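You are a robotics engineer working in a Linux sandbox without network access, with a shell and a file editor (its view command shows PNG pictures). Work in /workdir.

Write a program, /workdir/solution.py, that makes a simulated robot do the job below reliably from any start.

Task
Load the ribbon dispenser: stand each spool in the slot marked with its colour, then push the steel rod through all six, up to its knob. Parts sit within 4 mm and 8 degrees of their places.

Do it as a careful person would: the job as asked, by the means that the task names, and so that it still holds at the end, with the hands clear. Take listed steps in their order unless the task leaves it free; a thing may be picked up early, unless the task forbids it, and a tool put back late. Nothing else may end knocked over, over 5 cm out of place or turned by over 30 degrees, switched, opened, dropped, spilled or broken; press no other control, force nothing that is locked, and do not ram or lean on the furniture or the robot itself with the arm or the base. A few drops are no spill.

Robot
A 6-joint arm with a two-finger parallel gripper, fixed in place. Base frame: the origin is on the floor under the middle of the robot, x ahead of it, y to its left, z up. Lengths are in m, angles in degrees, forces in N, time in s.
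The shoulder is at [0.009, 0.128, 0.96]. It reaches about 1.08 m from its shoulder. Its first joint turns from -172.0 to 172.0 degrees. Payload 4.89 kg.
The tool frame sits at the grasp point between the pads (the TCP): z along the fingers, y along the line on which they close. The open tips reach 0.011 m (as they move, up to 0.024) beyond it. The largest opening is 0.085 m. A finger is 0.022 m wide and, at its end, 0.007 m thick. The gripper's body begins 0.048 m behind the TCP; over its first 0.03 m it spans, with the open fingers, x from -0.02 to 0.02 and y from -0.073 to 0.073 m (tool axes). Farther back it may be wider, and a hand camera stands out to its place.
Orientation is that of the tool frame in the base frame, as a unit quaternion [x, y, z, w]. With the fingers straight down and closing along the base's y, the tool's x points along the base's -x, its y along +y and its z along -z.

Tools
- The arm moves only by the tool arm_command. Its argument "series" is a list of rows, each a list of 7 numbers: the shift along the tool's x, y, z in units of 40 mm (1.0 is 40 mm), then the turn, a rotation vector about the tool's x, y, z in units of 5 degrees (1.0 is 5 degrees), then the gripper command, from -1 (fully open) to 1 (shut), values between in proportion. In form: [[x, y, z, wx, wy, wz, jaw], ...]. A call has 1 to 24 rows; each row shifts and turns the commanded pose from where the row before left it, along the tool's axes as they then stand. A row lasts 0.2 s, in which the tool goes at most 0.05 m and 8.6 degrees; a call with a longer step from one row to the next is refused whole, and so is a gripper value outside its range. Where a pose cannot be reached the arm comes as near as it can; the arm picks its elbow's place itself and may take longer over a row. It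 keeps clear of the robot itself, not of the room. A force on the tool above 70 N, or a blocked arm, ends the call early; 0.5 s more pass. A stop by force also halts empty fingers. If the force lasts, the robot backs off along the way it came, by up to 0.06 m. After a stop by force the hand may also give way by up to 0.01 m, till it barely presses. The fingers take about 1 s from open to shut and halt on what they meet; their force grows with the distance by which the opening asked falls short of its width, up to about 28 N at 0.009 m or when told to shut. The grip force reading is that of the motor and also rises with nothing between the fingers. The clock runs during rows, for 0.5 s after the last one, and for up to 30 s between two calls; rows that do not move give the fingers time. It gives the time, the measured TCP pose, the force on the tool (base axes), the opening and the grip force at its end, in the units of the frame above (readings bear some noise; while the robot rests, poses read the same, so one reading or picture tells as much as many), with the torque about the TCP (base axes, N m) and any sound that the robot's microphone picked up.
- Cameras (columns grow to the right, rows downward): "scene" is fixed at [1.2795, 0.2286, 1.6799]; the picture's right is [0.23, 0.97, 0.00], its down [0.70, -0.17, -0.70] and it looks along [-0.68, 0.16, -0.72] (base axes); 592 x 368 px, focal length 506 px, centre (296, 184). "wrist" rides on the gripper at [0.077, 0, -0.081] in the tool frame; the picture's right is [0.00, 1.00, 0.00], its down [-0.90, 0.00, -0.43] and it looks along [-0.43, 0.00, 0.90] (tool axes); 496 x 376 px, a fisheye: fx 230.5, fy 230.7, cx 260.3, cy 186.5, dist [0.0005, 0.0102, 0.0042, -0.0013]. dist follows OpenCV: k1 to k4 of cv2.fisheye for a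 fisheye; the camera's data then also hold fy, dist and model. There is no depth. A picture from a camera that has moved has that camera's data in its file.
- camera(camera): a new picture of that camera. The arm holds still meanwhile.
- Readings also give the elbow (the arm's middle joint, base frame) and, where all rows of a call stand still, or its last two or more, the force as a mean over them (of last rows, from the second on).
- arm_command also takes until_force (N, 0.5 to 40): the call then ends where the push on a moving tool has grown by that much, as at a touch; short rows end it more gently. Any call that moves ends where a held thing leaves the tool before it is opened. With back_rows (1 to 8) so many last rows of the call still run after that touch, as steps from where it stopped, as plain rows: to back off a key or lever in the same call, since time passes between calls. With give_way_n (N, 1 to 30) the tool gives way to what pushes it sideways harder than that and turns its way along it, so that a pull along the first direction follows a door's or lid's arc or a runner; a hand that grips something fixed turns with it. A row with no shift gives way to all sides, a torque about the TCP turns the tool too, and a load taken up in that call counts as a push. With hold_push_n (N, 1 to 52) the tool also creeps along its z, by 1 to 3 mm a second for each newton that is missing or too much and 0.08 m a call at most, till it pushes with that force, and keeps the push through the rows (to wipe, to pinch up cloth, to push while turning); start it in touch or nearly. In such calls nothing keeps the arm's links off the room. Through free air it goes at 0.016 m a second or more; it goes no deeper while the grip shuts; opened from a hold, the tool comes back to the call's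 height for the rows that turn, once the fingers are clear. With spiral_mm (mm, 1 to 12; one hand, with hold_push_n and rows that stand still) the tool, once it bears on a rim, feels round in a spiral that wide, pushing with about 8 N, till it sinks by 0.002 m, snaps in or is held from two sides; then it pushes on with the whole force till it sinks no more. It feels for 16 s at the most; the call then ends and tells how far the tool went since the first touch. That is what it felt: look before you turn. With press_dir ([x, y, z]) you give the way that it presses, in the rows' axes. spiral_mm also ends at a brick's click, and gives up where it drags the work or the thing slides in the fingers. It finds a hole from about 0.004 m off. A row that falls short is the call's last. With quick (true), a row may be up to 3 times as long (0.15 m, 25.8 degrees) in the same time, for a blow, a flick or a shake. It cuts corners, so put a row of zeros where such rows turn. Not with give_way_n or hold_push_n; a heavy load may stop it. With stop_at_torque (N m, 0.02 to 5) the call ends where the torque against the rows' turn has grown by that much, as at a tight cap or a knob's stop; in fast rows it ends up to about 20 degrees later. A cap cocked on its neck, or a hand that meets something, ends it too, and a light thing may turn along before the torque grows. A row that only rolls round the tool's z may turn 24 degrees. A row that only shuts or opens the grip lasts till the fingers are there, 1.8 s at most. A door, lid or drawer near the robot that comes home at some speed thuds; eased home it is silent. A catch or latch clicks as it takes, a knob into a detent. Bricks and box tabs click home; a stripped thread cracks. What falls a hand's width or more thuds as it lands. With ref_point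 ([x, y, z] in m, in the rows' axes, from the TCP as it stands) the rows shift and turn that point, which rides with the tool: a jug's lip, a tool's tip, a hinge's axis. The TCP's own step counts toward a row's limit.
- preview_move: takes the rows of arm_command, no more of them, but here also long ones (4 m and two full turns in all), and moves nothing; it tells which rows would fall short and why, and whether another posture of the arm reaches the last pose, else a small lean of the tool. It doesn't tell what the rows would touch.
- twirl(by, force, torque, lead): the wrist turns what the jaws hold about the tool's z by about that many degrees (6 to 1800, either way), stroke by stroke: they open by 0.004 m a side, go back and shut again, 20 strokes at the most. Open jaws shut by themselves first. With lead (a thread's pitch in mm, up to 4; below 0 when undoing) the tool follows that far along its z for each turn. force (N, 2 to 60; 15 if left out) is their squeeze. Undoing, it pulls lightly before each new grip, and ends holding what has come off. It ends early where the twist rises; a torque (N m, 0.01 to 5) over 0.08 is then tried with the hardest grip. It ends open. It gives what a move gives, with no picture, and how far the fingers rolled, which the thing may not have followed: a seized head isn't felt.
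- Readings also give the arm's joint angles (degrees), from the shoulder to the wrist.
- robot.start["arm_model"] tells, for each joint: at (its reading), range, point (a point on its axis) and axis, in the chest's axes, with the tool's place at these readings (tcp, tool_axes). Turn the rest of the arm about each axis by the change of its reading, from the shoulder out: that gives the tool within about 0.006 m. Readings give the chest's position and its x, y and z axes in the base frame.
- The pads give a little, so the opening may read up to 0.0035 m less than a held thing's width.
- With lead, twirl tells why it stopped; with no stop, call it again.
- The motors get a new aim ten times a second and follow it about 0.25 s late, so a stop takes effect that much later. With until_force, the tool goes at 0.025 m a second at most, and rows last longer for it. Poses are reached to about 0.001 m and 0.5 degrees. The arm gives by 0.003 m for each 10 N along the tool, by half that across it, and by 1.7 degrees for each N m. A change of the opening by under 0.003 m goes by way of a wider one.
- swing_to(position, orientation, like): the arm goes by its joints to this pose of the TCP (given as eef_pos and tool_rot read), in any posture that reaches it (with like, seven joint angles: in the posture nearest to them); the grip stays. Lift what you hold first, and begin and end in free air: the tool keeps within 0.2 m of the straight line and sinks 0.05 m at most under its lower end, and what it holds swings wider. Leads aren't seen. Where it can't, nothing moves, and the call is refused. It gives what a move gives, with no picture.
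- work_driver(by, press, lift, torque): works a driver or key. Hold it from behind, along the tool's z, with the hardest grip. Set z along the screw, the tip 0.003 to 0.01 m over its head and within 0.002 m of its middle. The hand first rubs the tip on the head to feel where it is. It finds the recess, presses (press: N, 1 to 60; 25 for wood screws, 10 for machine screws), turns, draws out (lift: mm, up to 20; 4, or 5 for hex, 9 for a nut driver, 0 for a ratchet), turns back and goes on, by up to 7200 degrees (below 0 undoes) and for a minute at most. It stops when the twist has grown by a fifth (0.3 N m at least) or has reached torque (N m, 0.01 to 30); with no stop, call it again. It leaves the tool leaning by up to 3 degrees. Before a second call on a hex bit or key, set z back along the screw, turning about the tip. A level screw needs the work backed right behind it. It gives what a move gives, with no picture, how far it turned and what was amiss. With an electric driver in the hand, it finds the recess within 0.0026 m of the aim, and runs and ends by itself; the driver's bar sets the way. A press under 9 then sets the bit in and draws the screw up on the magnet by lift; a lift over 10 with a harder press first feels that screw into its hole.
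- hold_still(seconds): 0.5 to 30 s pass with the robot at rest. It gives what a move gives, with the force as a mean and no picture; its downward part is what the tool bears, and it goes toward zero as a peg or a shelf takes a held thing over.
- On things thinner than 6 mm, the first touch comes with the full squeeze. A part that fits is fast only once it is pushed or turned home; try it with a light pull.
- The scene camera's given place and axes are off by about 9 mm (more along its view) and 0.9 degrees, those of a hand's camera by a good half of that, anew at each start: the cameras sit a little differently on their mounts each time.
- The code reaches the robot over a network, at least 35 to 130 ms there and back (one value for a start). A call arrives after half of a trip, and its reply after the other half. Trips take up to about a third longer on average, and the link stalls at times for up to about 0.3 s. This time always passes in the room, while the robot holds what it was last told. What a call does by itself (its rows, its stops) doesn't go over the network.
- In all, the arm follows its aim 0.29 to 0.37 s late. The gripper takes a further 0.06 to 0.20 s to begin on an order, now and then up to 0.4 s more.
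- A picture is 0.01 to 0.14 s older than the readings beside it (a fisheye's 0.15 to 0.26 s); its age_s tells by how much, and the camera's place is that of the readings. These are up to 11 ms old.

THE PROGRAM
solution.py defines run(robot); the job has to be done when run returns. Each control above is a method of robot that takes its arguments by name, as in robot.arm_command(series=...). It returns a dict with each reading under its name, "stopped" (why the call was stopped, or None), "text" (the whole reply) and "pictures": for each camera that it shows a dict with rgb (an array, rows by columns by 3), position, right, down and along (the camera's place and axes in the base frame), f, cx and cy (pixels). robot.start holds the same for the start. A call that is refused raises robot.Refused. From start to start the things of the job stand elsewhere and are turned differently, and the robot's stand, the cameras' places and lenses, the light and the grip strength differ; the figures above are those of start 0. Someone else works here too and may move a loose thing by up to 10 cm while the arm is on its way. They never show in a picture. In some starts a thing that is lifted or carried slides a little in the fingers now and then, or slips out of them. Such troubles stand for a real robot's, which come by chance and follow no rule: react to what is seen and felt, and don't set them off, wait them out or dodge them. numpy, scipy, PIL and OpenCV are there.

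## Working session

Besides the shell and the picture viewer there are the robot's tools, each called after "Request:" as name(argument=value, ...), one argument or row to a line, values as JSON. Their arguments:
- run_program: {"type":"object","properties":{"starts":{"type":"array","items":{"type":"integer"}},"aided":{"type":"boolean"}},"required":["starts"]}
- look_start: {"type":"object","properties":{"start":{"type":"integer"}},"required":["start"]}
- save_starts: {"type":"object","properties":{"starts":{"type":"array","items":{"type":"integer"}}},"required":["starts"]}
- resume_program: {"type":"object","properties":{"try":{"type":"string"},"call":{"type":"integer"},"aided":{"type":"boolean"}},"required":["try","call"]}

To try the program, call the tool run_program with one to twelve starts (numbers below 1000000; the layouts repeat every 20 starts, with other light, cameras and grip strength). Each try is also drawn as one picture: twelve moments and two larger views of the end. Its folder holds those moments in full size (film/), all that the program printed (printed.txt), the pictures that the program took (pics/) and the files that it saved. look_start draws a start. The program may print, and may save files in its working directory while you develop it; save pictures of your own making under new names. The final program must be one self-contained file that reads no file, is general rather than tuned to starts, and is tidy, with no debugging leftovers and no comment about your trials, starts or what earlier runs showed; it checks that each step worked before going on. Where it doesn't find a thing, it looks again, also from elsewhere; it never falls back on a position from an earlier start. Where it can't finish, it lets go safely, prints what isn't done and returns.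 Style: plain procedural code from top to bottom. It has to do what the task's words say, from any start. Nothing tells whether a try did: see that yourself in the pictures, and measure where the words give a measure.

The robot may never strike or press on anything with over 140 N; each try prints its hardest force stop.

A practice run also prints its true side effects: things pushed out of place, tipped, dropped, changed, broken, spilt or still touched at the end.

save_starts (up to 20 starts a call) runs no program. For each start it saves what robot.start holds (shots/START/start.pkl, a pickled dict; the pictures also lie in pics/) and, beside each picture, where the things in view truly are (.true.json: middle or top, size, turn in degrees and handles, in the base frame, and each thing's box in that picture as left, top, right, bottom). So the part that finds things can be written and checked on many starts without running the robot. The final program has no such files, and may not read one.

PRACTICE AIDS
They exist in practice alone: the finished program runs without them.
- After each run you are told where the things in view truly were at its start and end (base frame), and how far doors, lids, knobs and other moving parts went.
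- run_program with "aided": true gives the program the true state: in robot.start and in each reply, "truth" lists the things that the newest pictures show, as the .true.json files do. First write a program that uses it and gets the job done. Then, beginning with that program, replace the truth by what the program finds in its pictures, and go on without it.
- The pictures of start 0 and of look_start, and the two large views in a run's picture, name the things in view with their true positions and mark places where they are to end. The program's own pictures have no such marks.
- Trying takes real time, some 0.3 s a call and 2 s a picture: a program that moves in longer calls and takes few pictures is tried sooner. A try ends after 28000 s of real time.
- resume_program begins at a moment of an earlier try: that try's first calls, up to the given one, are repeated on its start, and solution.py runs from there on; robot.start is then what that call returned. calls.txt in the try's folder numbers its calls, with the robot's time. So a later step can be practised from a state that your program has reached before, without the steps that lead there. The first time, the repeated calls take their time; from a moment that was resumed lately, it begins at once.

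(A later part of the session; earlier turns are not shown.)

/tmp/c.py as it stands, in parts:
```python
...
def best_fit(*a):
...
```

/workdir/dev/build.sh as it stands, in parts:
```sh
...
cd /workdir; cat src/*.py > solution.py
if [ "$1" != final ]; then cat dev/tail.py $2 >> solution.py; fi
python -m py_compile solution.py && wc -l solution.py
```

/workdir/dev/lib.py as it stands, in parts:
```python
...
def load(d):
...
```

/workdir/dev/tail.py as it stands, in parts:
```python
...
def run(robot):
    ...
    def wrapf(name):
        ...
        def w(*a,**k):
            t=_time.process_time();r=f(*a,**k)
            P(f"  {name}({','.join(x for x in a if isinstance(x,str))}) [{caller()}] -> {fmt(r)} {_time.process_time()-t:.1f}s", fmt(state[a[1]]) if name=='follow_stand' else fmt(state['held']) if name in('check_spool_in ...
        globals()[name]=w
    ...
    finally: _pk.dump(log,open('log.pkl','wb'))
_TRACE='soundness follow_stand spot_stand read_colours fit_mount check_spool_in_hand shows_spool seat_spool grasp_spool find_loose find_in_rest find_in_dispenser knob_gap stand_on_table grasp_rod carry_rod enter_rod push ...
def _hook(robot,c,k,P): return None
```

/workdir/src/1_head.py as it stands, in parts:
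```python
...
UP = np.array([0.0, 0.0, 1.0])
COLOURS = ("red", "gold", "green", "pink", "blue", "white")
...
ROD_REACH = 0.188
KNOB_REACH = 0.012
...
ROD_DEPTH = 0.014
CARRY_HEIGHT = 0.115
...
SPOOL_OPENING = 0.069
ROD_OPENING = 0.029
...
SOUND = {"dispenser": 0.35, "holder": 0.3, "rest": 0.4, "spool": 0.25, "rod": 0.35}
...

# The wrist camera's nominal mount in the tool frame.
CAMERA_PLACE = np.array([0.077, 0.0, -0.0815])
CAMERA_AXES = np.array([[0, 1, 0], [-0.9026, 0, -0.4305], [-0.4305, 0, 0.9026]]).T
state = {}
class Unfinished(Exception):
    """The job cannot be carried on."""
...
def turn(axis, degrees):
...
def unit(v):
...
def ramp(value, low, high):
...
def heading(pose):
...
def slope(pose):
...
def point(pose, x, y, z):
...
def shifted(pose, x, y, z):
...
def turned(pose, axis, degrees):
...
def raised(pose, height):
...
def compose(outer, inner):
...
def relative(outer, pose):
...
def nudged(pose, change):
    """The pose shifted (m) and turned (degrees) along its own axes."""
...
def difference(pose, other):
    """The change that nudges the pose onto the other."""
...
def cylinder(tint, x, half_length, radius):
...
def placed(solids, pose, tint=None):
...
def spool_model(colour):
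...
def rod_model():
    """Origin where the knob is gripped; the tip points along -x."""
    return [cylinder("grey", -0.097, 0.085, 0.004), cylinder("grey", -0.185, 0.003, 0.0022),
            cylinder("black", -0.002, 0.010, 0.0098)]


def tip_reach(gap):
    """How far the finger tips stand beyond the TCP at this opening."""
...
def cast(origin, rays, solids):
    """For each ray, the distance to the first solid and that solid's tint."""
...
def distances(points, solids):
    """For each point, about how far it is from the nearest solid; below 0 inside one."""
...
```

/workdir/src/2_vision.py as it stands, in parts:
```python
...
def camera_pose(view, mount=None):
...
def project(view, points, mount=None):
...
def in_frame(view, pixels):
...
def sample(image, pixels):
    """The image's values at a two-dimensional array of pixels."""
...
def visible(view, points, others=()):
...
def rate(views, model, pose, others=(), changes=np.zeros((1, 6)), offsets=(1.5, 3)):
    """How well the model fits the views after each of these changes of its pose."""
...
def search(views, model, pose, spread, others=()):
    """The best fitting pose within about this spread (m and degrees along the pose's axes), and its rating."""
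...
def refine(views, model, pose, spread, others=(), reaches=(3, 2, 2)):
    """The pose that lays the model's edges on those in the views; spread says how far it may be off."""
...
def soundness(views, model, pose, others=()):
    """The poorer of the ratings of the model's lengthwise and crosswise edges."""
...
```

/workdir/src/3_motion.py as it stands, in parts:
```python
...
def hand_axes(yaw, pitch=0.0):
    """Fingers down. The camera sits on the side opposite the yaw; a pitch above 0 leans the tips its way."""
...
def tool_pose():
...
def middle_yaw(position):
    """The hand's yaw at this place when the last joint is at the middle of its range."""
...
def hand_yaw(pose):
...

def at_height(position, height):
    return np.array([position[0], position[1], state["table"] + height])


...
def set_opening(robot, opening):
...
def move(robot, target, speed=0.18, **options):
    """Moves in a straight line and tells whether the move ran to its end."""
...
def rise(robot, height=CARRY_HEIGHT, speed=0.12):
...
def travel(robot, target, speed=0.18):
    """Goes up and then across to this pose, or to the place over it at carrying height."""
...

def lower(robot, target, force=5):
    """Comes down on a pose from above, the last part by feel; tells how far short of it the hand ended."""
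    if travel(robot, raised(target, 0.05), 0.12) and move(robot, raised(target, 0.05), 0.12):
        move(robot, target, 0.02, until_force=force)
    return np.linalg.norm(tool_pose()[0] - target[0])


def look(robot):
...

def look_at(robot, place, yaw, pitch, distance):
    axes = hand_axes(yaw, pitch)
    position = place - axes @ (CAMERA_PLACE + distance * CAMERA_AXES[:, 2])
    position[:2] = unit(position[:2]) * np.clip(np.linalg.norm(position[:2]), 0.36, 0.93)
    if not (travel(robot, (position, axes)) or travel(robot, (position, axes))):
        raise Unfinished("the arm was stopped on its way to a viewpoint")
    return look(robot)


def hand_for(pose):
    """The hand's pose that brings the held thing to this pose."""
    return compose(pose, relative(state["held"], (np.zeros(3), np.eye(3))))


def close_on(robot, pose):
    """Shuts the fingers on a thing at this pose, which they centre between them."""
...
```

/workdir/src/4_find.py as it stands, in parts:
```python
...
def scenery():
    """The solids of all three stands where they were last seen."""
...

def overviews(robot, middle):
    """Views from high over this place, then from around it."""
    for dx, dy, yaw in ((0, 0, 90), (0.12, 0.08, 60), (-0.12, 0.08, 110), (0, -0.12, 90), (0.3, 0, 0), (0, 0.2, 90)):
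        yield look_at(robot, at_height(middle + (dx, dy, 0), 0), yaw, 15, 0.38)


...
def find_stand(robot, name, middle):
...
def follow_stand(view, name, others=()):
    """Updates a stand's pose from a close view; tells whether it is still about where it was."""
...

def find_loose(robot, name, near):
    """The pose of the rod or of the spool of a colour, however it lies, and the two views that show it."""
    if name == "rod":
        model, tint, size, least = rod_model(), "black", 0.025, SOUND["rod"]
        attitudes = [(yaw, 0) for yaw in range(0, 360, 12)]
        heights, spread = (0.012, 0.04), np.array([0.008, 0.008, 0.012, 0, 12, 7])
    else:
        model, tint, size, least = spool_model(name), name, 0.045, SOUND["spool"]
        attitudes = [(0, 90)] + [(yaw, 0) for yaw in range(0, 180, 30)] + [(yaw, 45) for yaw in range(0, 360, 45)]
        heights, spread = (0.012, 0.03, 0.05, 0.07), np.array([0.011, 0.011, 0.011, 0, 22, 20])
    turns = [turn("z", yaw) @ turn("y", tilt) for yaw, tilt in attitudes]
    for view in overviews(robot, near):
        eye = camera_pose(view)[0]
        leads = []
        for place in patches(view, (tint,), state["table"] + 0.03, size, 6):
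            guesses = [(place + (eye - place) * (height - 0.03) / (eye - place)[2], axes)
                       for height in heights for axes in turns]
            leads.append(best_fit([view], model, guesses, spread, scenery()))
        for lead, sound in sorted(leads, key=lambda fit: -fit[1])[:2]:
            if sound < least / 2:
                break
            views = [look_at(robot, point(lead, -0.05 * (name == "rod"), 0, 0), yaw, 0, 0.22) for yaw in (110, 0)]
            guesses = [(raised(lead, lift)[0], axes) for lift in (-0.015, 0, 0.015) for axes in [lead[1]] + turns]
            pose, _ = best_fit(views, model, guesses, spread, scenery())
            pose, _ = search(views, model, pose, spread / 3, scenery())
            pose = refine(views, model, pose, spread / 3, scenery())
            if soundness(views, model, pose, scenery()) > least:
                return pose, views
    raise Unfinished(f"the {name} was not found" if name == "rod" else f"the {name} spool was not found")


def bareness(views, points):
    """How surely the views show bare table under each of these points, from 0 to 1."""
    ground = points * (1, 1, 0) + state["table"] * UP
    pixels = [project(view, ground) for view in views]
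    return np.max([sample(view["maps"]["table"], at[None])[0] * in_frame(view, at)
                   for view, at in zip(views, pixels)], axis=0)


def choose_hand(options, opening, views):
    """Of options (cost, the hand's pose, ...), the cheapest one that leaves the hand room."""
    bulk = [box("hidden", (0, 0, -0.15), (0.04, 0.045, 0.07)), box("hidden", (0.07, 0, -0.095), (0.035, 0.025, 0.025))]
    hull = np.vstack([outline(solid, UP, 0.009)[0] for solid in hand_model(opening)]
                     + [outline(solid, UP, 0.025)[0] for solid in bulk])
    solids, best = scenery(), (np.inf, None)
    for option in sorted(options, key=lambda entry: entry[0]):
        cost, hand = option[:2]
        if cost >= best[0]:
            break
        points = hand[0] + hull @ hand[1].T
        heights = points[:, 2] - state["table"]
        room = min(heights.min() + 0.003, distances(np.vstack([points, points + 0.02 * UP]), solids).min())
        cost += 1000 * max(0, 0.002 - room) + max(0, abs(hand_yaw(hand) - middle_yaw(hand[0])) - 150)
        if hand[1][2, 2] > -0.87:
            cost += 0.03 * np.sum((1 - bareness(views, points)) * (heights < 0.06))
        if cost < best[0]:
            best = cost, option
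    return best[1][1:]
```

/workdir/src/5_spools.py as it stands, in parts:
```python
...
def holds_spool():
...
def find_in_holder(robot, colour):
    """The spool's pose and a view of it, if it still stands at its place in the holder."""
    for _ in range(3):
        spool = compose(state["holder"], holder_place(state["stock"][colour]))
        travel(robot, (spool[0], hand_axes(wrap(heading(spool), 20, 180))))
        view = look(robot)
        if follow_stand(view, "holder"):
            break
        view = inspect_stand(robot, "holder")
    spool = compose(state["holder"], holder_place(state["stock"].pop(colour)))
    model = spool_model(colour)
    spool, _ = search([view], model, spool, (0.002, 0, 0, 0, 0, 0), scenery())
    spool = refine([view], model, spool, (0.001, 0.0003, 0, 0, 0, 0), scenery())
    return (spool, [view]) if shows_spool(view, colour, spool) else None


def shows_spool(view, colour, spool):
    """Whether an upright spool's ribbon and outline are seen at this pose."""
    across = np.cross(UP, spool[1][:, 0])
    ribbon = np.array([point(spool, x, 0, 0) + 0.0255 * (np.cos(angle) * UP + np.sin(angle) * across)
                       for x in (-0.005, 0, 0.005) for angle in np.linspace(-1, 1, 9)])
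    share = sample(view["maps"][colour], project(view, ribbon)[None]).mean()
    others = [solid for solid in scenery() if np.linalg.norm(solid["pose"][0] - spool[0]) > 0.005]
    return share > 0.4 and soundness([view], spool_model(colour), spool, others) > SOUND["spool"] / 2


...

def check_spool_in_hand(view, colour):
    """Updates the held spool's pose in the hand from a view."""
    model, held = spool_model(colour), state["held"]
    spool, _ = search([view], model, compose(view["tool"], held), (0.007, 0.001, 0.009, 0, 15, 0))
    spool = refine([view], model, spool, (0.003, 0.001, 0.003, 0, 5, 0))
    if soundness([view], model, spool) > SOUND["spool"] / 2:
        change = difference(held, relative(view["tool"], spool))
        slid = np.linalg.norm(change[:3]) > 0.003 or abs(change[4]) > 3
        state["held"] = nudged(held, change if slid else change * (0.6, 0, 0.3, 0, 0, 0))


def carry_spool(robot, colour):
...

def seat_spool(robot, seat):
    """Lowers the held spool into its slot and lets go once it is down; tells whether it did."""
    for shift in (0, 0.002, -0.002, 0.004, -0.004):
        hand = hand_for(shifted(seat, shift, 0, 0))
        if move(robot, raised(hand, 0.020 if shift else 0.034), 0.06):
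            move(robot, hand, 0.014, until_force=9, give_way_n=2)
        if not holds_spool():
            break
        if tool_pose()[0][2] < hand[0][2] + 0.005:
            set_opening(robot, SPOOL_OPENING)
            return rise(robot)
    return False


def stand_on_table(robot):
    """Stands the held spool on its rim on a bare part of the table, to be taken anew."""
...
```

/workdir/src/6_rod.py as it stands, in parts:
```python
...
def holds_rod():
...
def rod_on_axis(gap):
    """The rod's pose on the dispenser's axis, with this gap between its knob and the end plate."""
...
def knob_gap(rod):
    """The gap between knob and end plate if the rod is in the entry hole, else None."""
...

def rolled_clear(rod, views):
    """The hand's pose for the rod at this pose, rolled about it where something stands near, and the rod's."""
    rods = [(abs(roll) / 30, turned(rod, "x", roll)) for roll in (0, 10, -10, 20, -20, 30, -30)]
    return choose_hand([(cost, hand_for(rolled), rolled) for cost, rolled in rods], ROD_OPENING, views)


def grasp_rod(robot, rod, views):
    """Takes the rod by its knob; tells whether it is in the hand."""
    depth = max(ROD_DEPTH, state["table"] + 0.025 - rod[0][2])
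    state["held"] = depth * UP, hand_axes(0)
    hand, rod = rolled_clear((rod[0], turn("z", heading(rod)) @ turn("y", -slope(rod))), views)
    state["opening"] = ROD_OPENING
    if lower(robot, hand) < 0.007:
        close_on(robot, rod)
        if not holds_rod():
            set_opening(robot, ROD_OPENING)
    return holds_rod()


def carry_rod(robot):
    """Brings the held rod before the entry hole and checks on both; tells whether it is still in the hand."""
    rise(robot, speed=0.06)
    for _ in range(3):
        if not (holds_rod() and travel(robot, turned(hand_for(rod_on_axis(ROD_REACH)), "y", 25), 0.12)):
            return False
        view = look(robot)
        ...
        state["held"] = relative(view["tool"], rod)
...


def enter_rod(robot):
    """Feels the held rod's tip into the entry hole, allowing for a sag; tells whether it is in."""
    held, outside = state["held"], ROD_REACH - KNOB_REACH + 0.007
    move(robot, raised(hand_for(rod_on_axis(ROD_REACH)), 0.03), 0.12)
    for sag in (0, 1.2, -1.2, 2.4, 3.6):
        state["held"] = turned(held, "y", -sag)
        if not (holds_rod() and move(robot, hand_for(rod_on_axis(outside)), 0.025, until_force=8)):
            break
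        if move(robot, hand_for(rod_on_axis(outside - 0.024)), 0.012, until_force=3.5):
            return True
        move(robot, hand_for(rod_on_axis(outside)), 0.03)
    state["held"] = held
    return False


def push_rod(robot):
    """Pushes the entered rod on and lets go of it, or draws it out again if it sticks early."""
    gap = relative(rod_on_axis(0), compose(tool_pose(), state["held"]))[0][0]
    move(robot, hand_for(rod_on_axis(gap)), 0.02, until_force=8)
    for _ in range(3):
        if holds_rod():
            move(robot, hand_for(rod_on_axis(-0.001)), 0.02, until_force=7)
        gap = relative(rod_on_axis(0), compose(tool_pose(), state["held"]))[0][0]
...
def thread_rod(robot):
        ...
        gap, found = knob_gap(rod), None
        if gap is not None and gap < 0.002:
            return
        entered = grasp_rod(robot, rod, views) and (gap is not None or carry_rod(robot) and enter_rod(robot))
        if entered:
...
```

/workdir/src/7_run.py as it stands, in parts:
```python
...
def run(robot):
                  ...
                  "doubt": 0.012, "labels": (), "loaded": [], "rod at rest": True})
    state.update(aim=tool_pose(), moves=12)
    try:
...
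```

```bash
cd /workdir; python - <<'EOF'
def sub(f,*pairs):
    s=open(f).read()
    for a,b in zip(pairs[::2],pairs[1::2]):
        assert a in s,(f,a)
        s=s.replace(a,b)
    open(f,'w').write(s)
def func(f,name,new):
    import re
    s=open(f).read();a=s.index('def '+name+'(');m=re.search(r'\n(def |# ----)',s[a:]);b=a+m.start()+1 if m else len(s)
    open(f,'w').write(s[:a]+(new.strip('\n')+'\n\n\n' if new else '')+s[b:])
import inspect
open('dev/ed.py','w').write('''import re
def sub(f,*pairs):
    s=open(f).read()
    for a,b in zip(pairs[::2],pairs[1::2]):
        assert a in s,(f,a)
        s=s.replace(a,b)
    open(f,'w').write(s)
def func(f,name,new):
    s=open(f).read();a=s.index('def '+name+'(');m=re.search(r'\\n(def |# ----)',s[a:]);b=a+m.start()+1 if m else len(s)
    open(f,'w').write(s[:a]+(new.strip('\\n')+'\\n\\n\\n' if new else '')+s[b:])
H,VI,M,F,S,R,J=['/workdir/src/'+n for n in('1_head.py','2_vision.py','3_motion.py','4_find.py','5_spools.py','6_rod.py','7_run.py')]
''')
exec(open('dev/ed.py').read())
sub(H,'cylinder("black", -0.002, 0.010, 0.0098)]','cylinder("black", -0.002, 0.010, 0.0098), cylinder("black", 0.009, 0.001, 0.006)]',
'''# The wrist camera's nominal''','''# The arm: upper arm and forearm together, then the offsets of the wrist and the length of the hand.
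ARM_LENGTH = 0.817
WRIST_OFFSETS = (0.134, 0.100)
HAND_LENGTH = 0.242

# The wrist camera's nominal''')
func(VI,'patches','''
def coverage(views, model, pose, tint, others=()):
    """How much of the model's surface of this tint shows that tint; small if little of it is in sight."""
    solids = placed(model, pose)
    body = next(solid for solid in solids if solid["tint"] == tint and solid["half"][0] > 0.005)
    points = body["pose"][0] + np.random.default_rng(2).uniform(-0.8, 0.8, (200, 3)) * body["half"] @ pose[1].T
    total, count = 0, 15
    for view in views:
        eye = camera_pose(view)[0]
        depth, tints = cast(eye, unit(points - eye), solids)
        surface = eye + unit(points - eye)[tints == tint] * depth[tints == tint, None]
        surface = surface[visible(view, surface, others)]
        if len(surface):
            total += sample(view["maps"][tint], project(view, surface)[None]).sum()
            count += len(surface)
    return total / count


def patches(view, tints, height, size, count):
    """The places at this height where the view shows the clearest patches of these tints and about this size."""
    cell = 0.004
    line = np.arange(-0.55, 0.55, cell)
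    eye = camera_pose(view)[0]
    grid = np.stack(np.broadcast_arrays(eye[0] + line[:, None], eye[1] + line, height), -1)
    pixels = project(view, grid)
    shown = sum(sample(view["maps"][tint], pixels) for tint in tints)
    shown *= visible(view, grid.reshape(-1, 3)).reshape(shown.shape)
    disc = cv2.getStructuringElement(cv2.MORPH_ELLIPSE, (int(1.6 * size / cell) | 1,) * 2)
    wide = cv2.morphologyEx(cv2.dilate(shown, np.ones((3, 3))), cv2.MORPH_OPEN, disc)
    blurs = [cv2.GaussianBlur(np.maximum(shown - wide, 0), (0, 0), k * size / cell) for k in (0.4, 1.0)]
    on_table = ramp(cv2.blur(sample(view["maps"]["table"], pixels), (55, 55)), 0.05, 0.2)
    strength = (blurs[0] - 0.8 * blurs[1]) * on_table
    peaks = (strength == cv2.dilate(strength, np.ones((7, 7)))) & (strength > 0.015)
    return grid[peaks][np.argsort(-strength[peaks])][:count]
''')
sub(M,'''def at_height(''','''def slack(hand):
    """How much farther the arm could stretch with the hand at this pose."""
    wrist = point(hand, 0, 0, -HAND_LENGTH) - state["base"]
    bearing = np.arctan2(wrist[1], wrist[0]) - np.arcsin(min(1, WRIST_OFFSETS[0] / np.linalg.norm(wrist[:2])))
    side = turn("z", np.degrees(bearing))[:, 1]
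    forearm_end = wrist - WRIST_OFFSETS[0] * side - WRIST_OFFSETS[1] * unit(np.cross(hand[1][:, 2], side))
    return ARM_LENGTH - np.linalg.norm(forearm_end)


def at_height(''')
func(M,'lower','''
def lower(robot, target, force=5):
    """Comes down on a pose from above, by feel; tells how far short of it the hand ended."""
    if travel(robot, raised(target, 0.04), 0.12):
        move(robot, target, 0.022, until_force=force)
    return np.linalg.norm(tool_pose()[0] - target[0])
''')
func(M,'look_at','''
def look_at(robot, place, yaw, pitch, distance):
    """A view of a place from this distance, or from as near to there as the arm gets with ease."""
    axes = hand_axes(yaw, pitch)
    position = place - axes @ (CAMERA_PLACE + distance * CAMERA_AXES[:, 2])
    position[2] = max(position[2], state["table"] + CARRY_HEIGHT)
    position[:2] *= max(1, 0.36 / np.linalg.norm(position[:2]))
    while slack((position, axes)) < 0.02:
        position[:2] *= 0.99
    if not (travel(robot, (position, axes)) or travel(robot, (position, axes))) and state["reading"]["stopped"]:
        raise Unfinished("the arm was stopped on its way to a viewpoint")
    return look(robot)
''')
func(F,'find_loose','''
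def find_loose(robot, name, near):
    """The pose of the rod or of the spool of a colour, however it lies, and the two views that show it."""
    if name == "rod":
        model, tint, size, least = rod_model(), "black", 0.025, SOUND["rod"]
        attitudes = [(yaw, 0) for yaw in range(0, 360, 12)]
        heights, spread = (0.012, 0.04), np.array([0.008, 0.008, 0.012, 0, 12, 7])
    else:
        model, tint, size, least = spool_model(name), name, 0.045, SOUND["spool"]
        attitudes = [(0, 90)] + [(yaw, 0) for yaw in range(0, 180, 30)] + [(yaw, 45) for yaw in range(0, 360, 45)]
        heights, spread = (0.012, 0.03, 0.05, 0.07), np.array([0.011, 0.011, 0.011, 0, 22, 20])
    turns = [turn("z", yaw) @ turn("y", tilt) for yaw, tilt in attitudes]

    def fit(views, guesses):
        guesses = [guess for guess in guesses if distances(guess[0][None], scenery())[0] > -0.003]
        pose, sound = best_fit(views, model, guesses, spread, scenery())
        return pose, sound and sound * ramp(coverage(views, model, pose, tint, scenery()), 0.2, 0.45)

    for view in overviews(robot, near):
        eye = camera_pose(view)[0]
        leads = [fit([view], [(place + (eye - place) * (height - 0.03) / (eye - place)[2], axes)
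                              for height in heights for axes in turns])
                 for place in patches(view, (tint,), state["table"] + 0.03, size, 7)]
        for lead, sound in sorted(leads, key=lambda entry: -entry[1])[:3]:
            if sound < least / 2:
                break
            views = [look_at(robot, point(lead, -0.05 * (name == "rod"), 0, 0), yaw, 0, 0.22) for yaw in (110, 0)]
            places = [at_height(lead[0], max(0.01, lead[0][2] - state["table"] + lift)) for lift in (-0.015, 0, 0.015)]
            pose, sound = fit(views, [(place, axes) for place in places for axes in [lead[1]] + turns])
            if sound > least / 2:
                pose, _ = search(views, model, pose, spread / 3, scenery())
                pose = refine(views, model, pose, spread / 3, scenery())
                if soundness(views, model, pose, scenery()) > least and pose[0][2] > state["table"] + 0.006:
                    return pose, views
    raise Unfinished(f"the {name} was not found" if name == "rod" else f"the {name} spool was not found")
''')
sub(F,'''    return np.max([sample(view["maps"]["table"], at[None])[0] * in_frame(view, at)
''','''    return np.max([sample(cv2.erode(view["maps"]["table"], np.ones((11, 11))), at[None])[0] * in_frame(view, at)
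''','''        cost += 1000 * max(0, 0.002 - room) + max(0, abs(hand_yaw(hand) - middle_yaw(hand[0])) - 150)
''','''        cost += 1000 * max(0, 0.002 - room) + 1000 * max(0, 0.012 - slack(raised(hand, 0.07)))
        cost += 0.1 * max(0, abs(hand_yaw(hand) - middle_yaw(hand[0])) - 150)
''')
func(S,'shows_spool','''
def shows_spool(view, colour, spool):
    model = spool_model(colour)
    others = [solid for solid in scenery() if np.linalg.norm(solid["pose"][0] - spool[0]) > 0.005]
    return (coverage([view], model, spool, colour, others) > 0.3
            and soundness([view], model, spool, others) > SOUND["spool"] / 3)
''')
func(S,'check_spool_in_hand','''
def check_spool_in_hand(view, colour):
    """Updates the held spool's pose in the hand from a view; it may have slid toward the finger tips."""
    model, spool = spool_model(colour), compose(view["tool"], state["held"])
    fits = [refine([view], model, raised(spool, -slide), (0.0007, 0.0003, 0.001, 0, 1.5, 0), reaches=(2, 2))
            for slide in (0, 0.0025, 0.005, 0.0075)]
    ratings = [rate([view], model, fit)[0] - 0.02 * index for index, fit in enumerate(fits)]
    change = difference(spool, fits[int(np.argmax(ratings))])
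    slid = np.linalg.norm(change[:3]) > 0.003 or abs(change[4]) > 3
    state["held"] = nudged(state["held"], change if slid else change * (0.6, 0, 0.4, 0, 0, 0))
''')
func(S,'seat_spool','''
def seat_spool(robot, seat):
    """Lowers the held spool into its slot and lets go once it is down; tells whether it did."""
    for shift in (0, 0.0025, -0.0025, 0.005, -0.005):
        hand = hand_for(shifted(seat, shift, 0, 0))
        if move(robot, raised(hand, 0.021), 0.022, until_force=6):
            move(robot, hand, 0.012, until_force=9, give_way_n=2)
        if not holds_spool():
            break
        if tool_pose()[0][2] < hand[0][2] + 0.005:
            set_opening(robot, SPOOL_OPENING)
            return rise(robot)
        move(robot, raised(state["aim"], 0.008), 0.03)
    return False
''')
func(R,'rolled_clear','''
def rolled_clear(rod, views, opening=ROD_OPENING):
    """The hand's pose for the rod at this pose, rolled about it for room and reach, and the rod's."""
    rods = [(abs(roll) / 30, turned(rod, "x", roll)) for roll in range(-40, 41, 10)]
    return choose_hand([(cost, hand_for(rolled), rolled) for cost, rolled in rods], opening, views)
''')
func(R,'grasp_rod','''
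def grasp_rod(robot, rod, views):
    """Takes the rod by its knob, leaning toward its tip if the arm needs that to reach the start of the push."""
    start = rod_on_axis(ROD_REACH) if knob_gap(rod) is None else rod
    for lean in (0, 12, 24):
        overhang = (rod[0][2] - state["table"] - 0.0015 - 0.011 * np.sin(np.radians(lean))) / np.cos(np.radians(lean))
        state["held"] = max(ROD_DEPTH, tip_reach(0.02) - overhang) * UP, turn("y", lean) @ hand_axes(0)
        if max(slack(hand_for(turned(start, "x", roll))) for roll in (-20, 20)) > 0.035:
            break
    hand, rod = rolled_clear((rod[0], turn("z", heading(rod)) @ turn("y", -slope(rod))), views)
    state["opening"] = ROD_OPENING
    if lower(robot, hand) < 0.007:
        close_on(robot, rod)
        if not holds_rod():
            set_opening(robot, ROD_OPENING)
    return holds_rod()
''')
func(R,'carry_rod','''
def check_rod_in_hand(robot):
    """Looks at the held rod and at the dispenser, and updates the poses of both; gives the view."""
    for _ in range(3):
        view = look_at(robot, point(state["dispenser"], 0.14, 0, 0.03), heading(state["dispenser"]), 15, 0.18)
        rod = refine([view], rod_model(), compose(view["tool"], state["held"]), (0, 0.0003, 0, 0, 3, 1))
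        change = difference(state["held"], relative(view["tool"], rod))
        state["held"] = nudged(state["held"], np.array([0, 0, 0, 0, change[4] * (change[4] < -1), change[5]]))
        if follow_stand(view, "dispenser", placed(rod_model(), rod, "hidden")):
            return view
        find_stand(robot, "dispenser", state["dispenser"][0])
    raise Unfinished("the dispenser could not be made out")
''')
func(R,'enter_rod','''
def enter_rod(robot):
    """Carries the held rod to the entry hole and feels its tip into it; tells whether it is in."""
    outside = ROD_REACH - KNOB_REACH + 0.008
    for sag in (0, 1.8, -1.8, 3.6, 0):
        rise(robot, speed=0.06)
        view = check_rod_in_hand(robot) if holds_rod() else None
        if not holds_rod():
            break
        held = state["held"]
        state["held"] = turned(held, "y", -sag)
        hand, rod = rolled_clear(rod_on_axis(outside), [view])
        if lower(robot, hand, 3) < 0.003:
            if move(robot, hand_for(shifted(rod, -0.022, 0, 0)), 0.008, until_force=3):
                state["held"] = relative(hand, rod_on_axis(outside))
                return True
            move(robot, hand, 0.03)
        state["held"] = held
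    return False
''')
sub(R,'carry_rod(robot) and enter_rod(robot)','enter_rod(robot)','rod_on_axis(-0.001)), 0.02','rod_on_axis(last_gap)), 0.02',
'''    move(robot, hand_for(rod_on_axis(gap)), 0.02, until_force=8)
''','''    last_gap = -0.002 if abs(slope(state["held"])) < 9 else 0.014
    move(robot, hand_for(rod_on_axis(gap)), 0.02, until_force=8)
''','gap < 0.002:','gap < 0.0025:',', opening=ROD_OPENING):','):','for cost, rolled in rods], opening, views)','for cost, rolled in rods], ROD_OPENING, views)')
sub(J,'state.update(aim=tool_pose(), moves=12)','state.update(aim=tool_pose(), moves=12,\n                 base=np.add(robot.start["chest position"], robot.start["arm_model"]["point"][0]))')
sub('dev/tail.py',"'close_on','carry_rod')","'close_on','check_rod_in_hand')",'grasp_rod carry_rod','grasp_rod check_rod_in_hand coverage')
EOF
cat > /tmp/d.py <<'EOF'
exec(open('/workdir/dev/lib.py').read())
E={}
for d in ('012_start1','012_start15','012_start4','012_start6'):
  V=load('runs/'+d)
  for i,v in enumerate(V):
    state.update(v['st'])
    if v['tag'].startswith('look<carry_spool'):
        c=min(COLOURS,key=lambda c:np.linalg.norm(v['T'][c+' spool']['centre']-v['tool'][0]) if c+' spool' in v['T'] else 9)
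        tr=relative(v['tool'],(np.array(v['T'][c+' spool']['centre']),np.eye(3)))[0];h=state['held'];o=[]
        for sl in (0,.004,.007):
            state['held']=(h[0]-sl*UP,h[1]);check_spool_in_hand(v,c);o+=[*((state['held'][0]-tr)*1000)[::2],slope(state['held'])]
        E.setdefault(c=='white',[]).append(o)
        if c=='white':print(d,np.array(o))
    if 'overviews' in v['tag'] and i>0:
        for n,tint,size in(('white spool','white',.045),('red spool','red',.045)):
            if n in v['T'] and tint not in state.get('stock',COLOURS) and tint not in state['loaded']:
                P=patches(v,(tint,),v['T'][n]['centre'][2],size,20);k=np.linalg.norm(P-v['T'][n]['centre'],axis=1);print(d,i,n,k.argmin(),round(k.min()*1000),len(P))
print(np.mean(E[False],0),np.std(E[False],0))
EOF
OMP_NUM_THREADS=1 python /tmp/d.py; export OMP_NUM_THREADS=1; (python /tmp/c.py 0 & python /tmp/c.py 1; wait) | sed 's/\[[^]]*\]//g'
```

```text
012_start1 [ 0.07 -0.19  0.21 -0.68  0.16 -1.61 -0.7   0.17 -1.62]
012_start15 [ 0.07 -0.1   0.11  0.19 -0.49 -0.1  -0.41 -0.31 -1.7 ]
012_start15 12 red spool 0 2 2
012_start15 15 red spool 0 18 4
012_start15 18 red spool 0 17 4
012_start15 25 red spool 0 3 4
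012_start15 28 red spool 0 6 3
012_start4 2 white spool 3 13 20
012_start4 2 red spool 0 17 5
012_start4 [ 0.14 -0.53 -0.02 -0.81  0.18 -1.86 -0.77  0.11 -1.85]
012_start6 [-0.12 -0.01 -0.1  -0.34  0.03 -1.69 -0.04 -0.37 -1.46]
012_start6 12 white spool 7 1 20
[-0.12 -0.13 -0.01  0.26 -0.53 -0.34  0.29 -0.42 -0.34] [0.53 0.35 0.17 0.34 0.66 0.23 0.42 0.38 0.25]
0 | dispenser 0.71  -1 3.3s | holder 0.53  0 7.0s | rest 0.66  -1 4.9s 
2 | dispenser 0.80  0 3.4s | holder 0.53  0 6.1s | rest 0.76  0 4.6s 
4 | dispenser 0.64  0 2.6s | holder 0.53  0 5.4s | rest 0.71  -0 3.6s 
6 | dispenser 0.70  -1 1.7s | holder 0.48  -1 4.9s | rest 0.69  -0 4.3s 
8 | dispenser 0.70  0 2.5s | holder 0.49  0 4.9s | rest 0.66  1 4.1s 
10 | dispenser 0.56  0 2.7s | holder 0.51  -0 5.3s | rest 0.48  -104 3.8s 
1 | dispenser 0.72  0 3.6s | holder 0.53  0 8.1s | rest 0.73  0 4.6s 
3 | dispenser 0.69  1 3.1s | holder 0.51  0 6.3s | rest 0.76  0 5.0s 
5 | dispenser 0.79  1 2.6s | holder 0.50  1 3.5s | rest 0.69  -0 3.3s 
7 | dispenser 0.64  -0 2.3s | holder 0.51  0 6.3s | rest 0.75  0 3.4s 
9 | dispenser 0.72  -0 2.5s | holder 0.53  -0 7.6s | rest 0.73  -0 4.2s 
11 | dispenser 0.63  0 2.9s | holder 0.53  1 6.3s | rest 0.71  -0 4.3s 
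```

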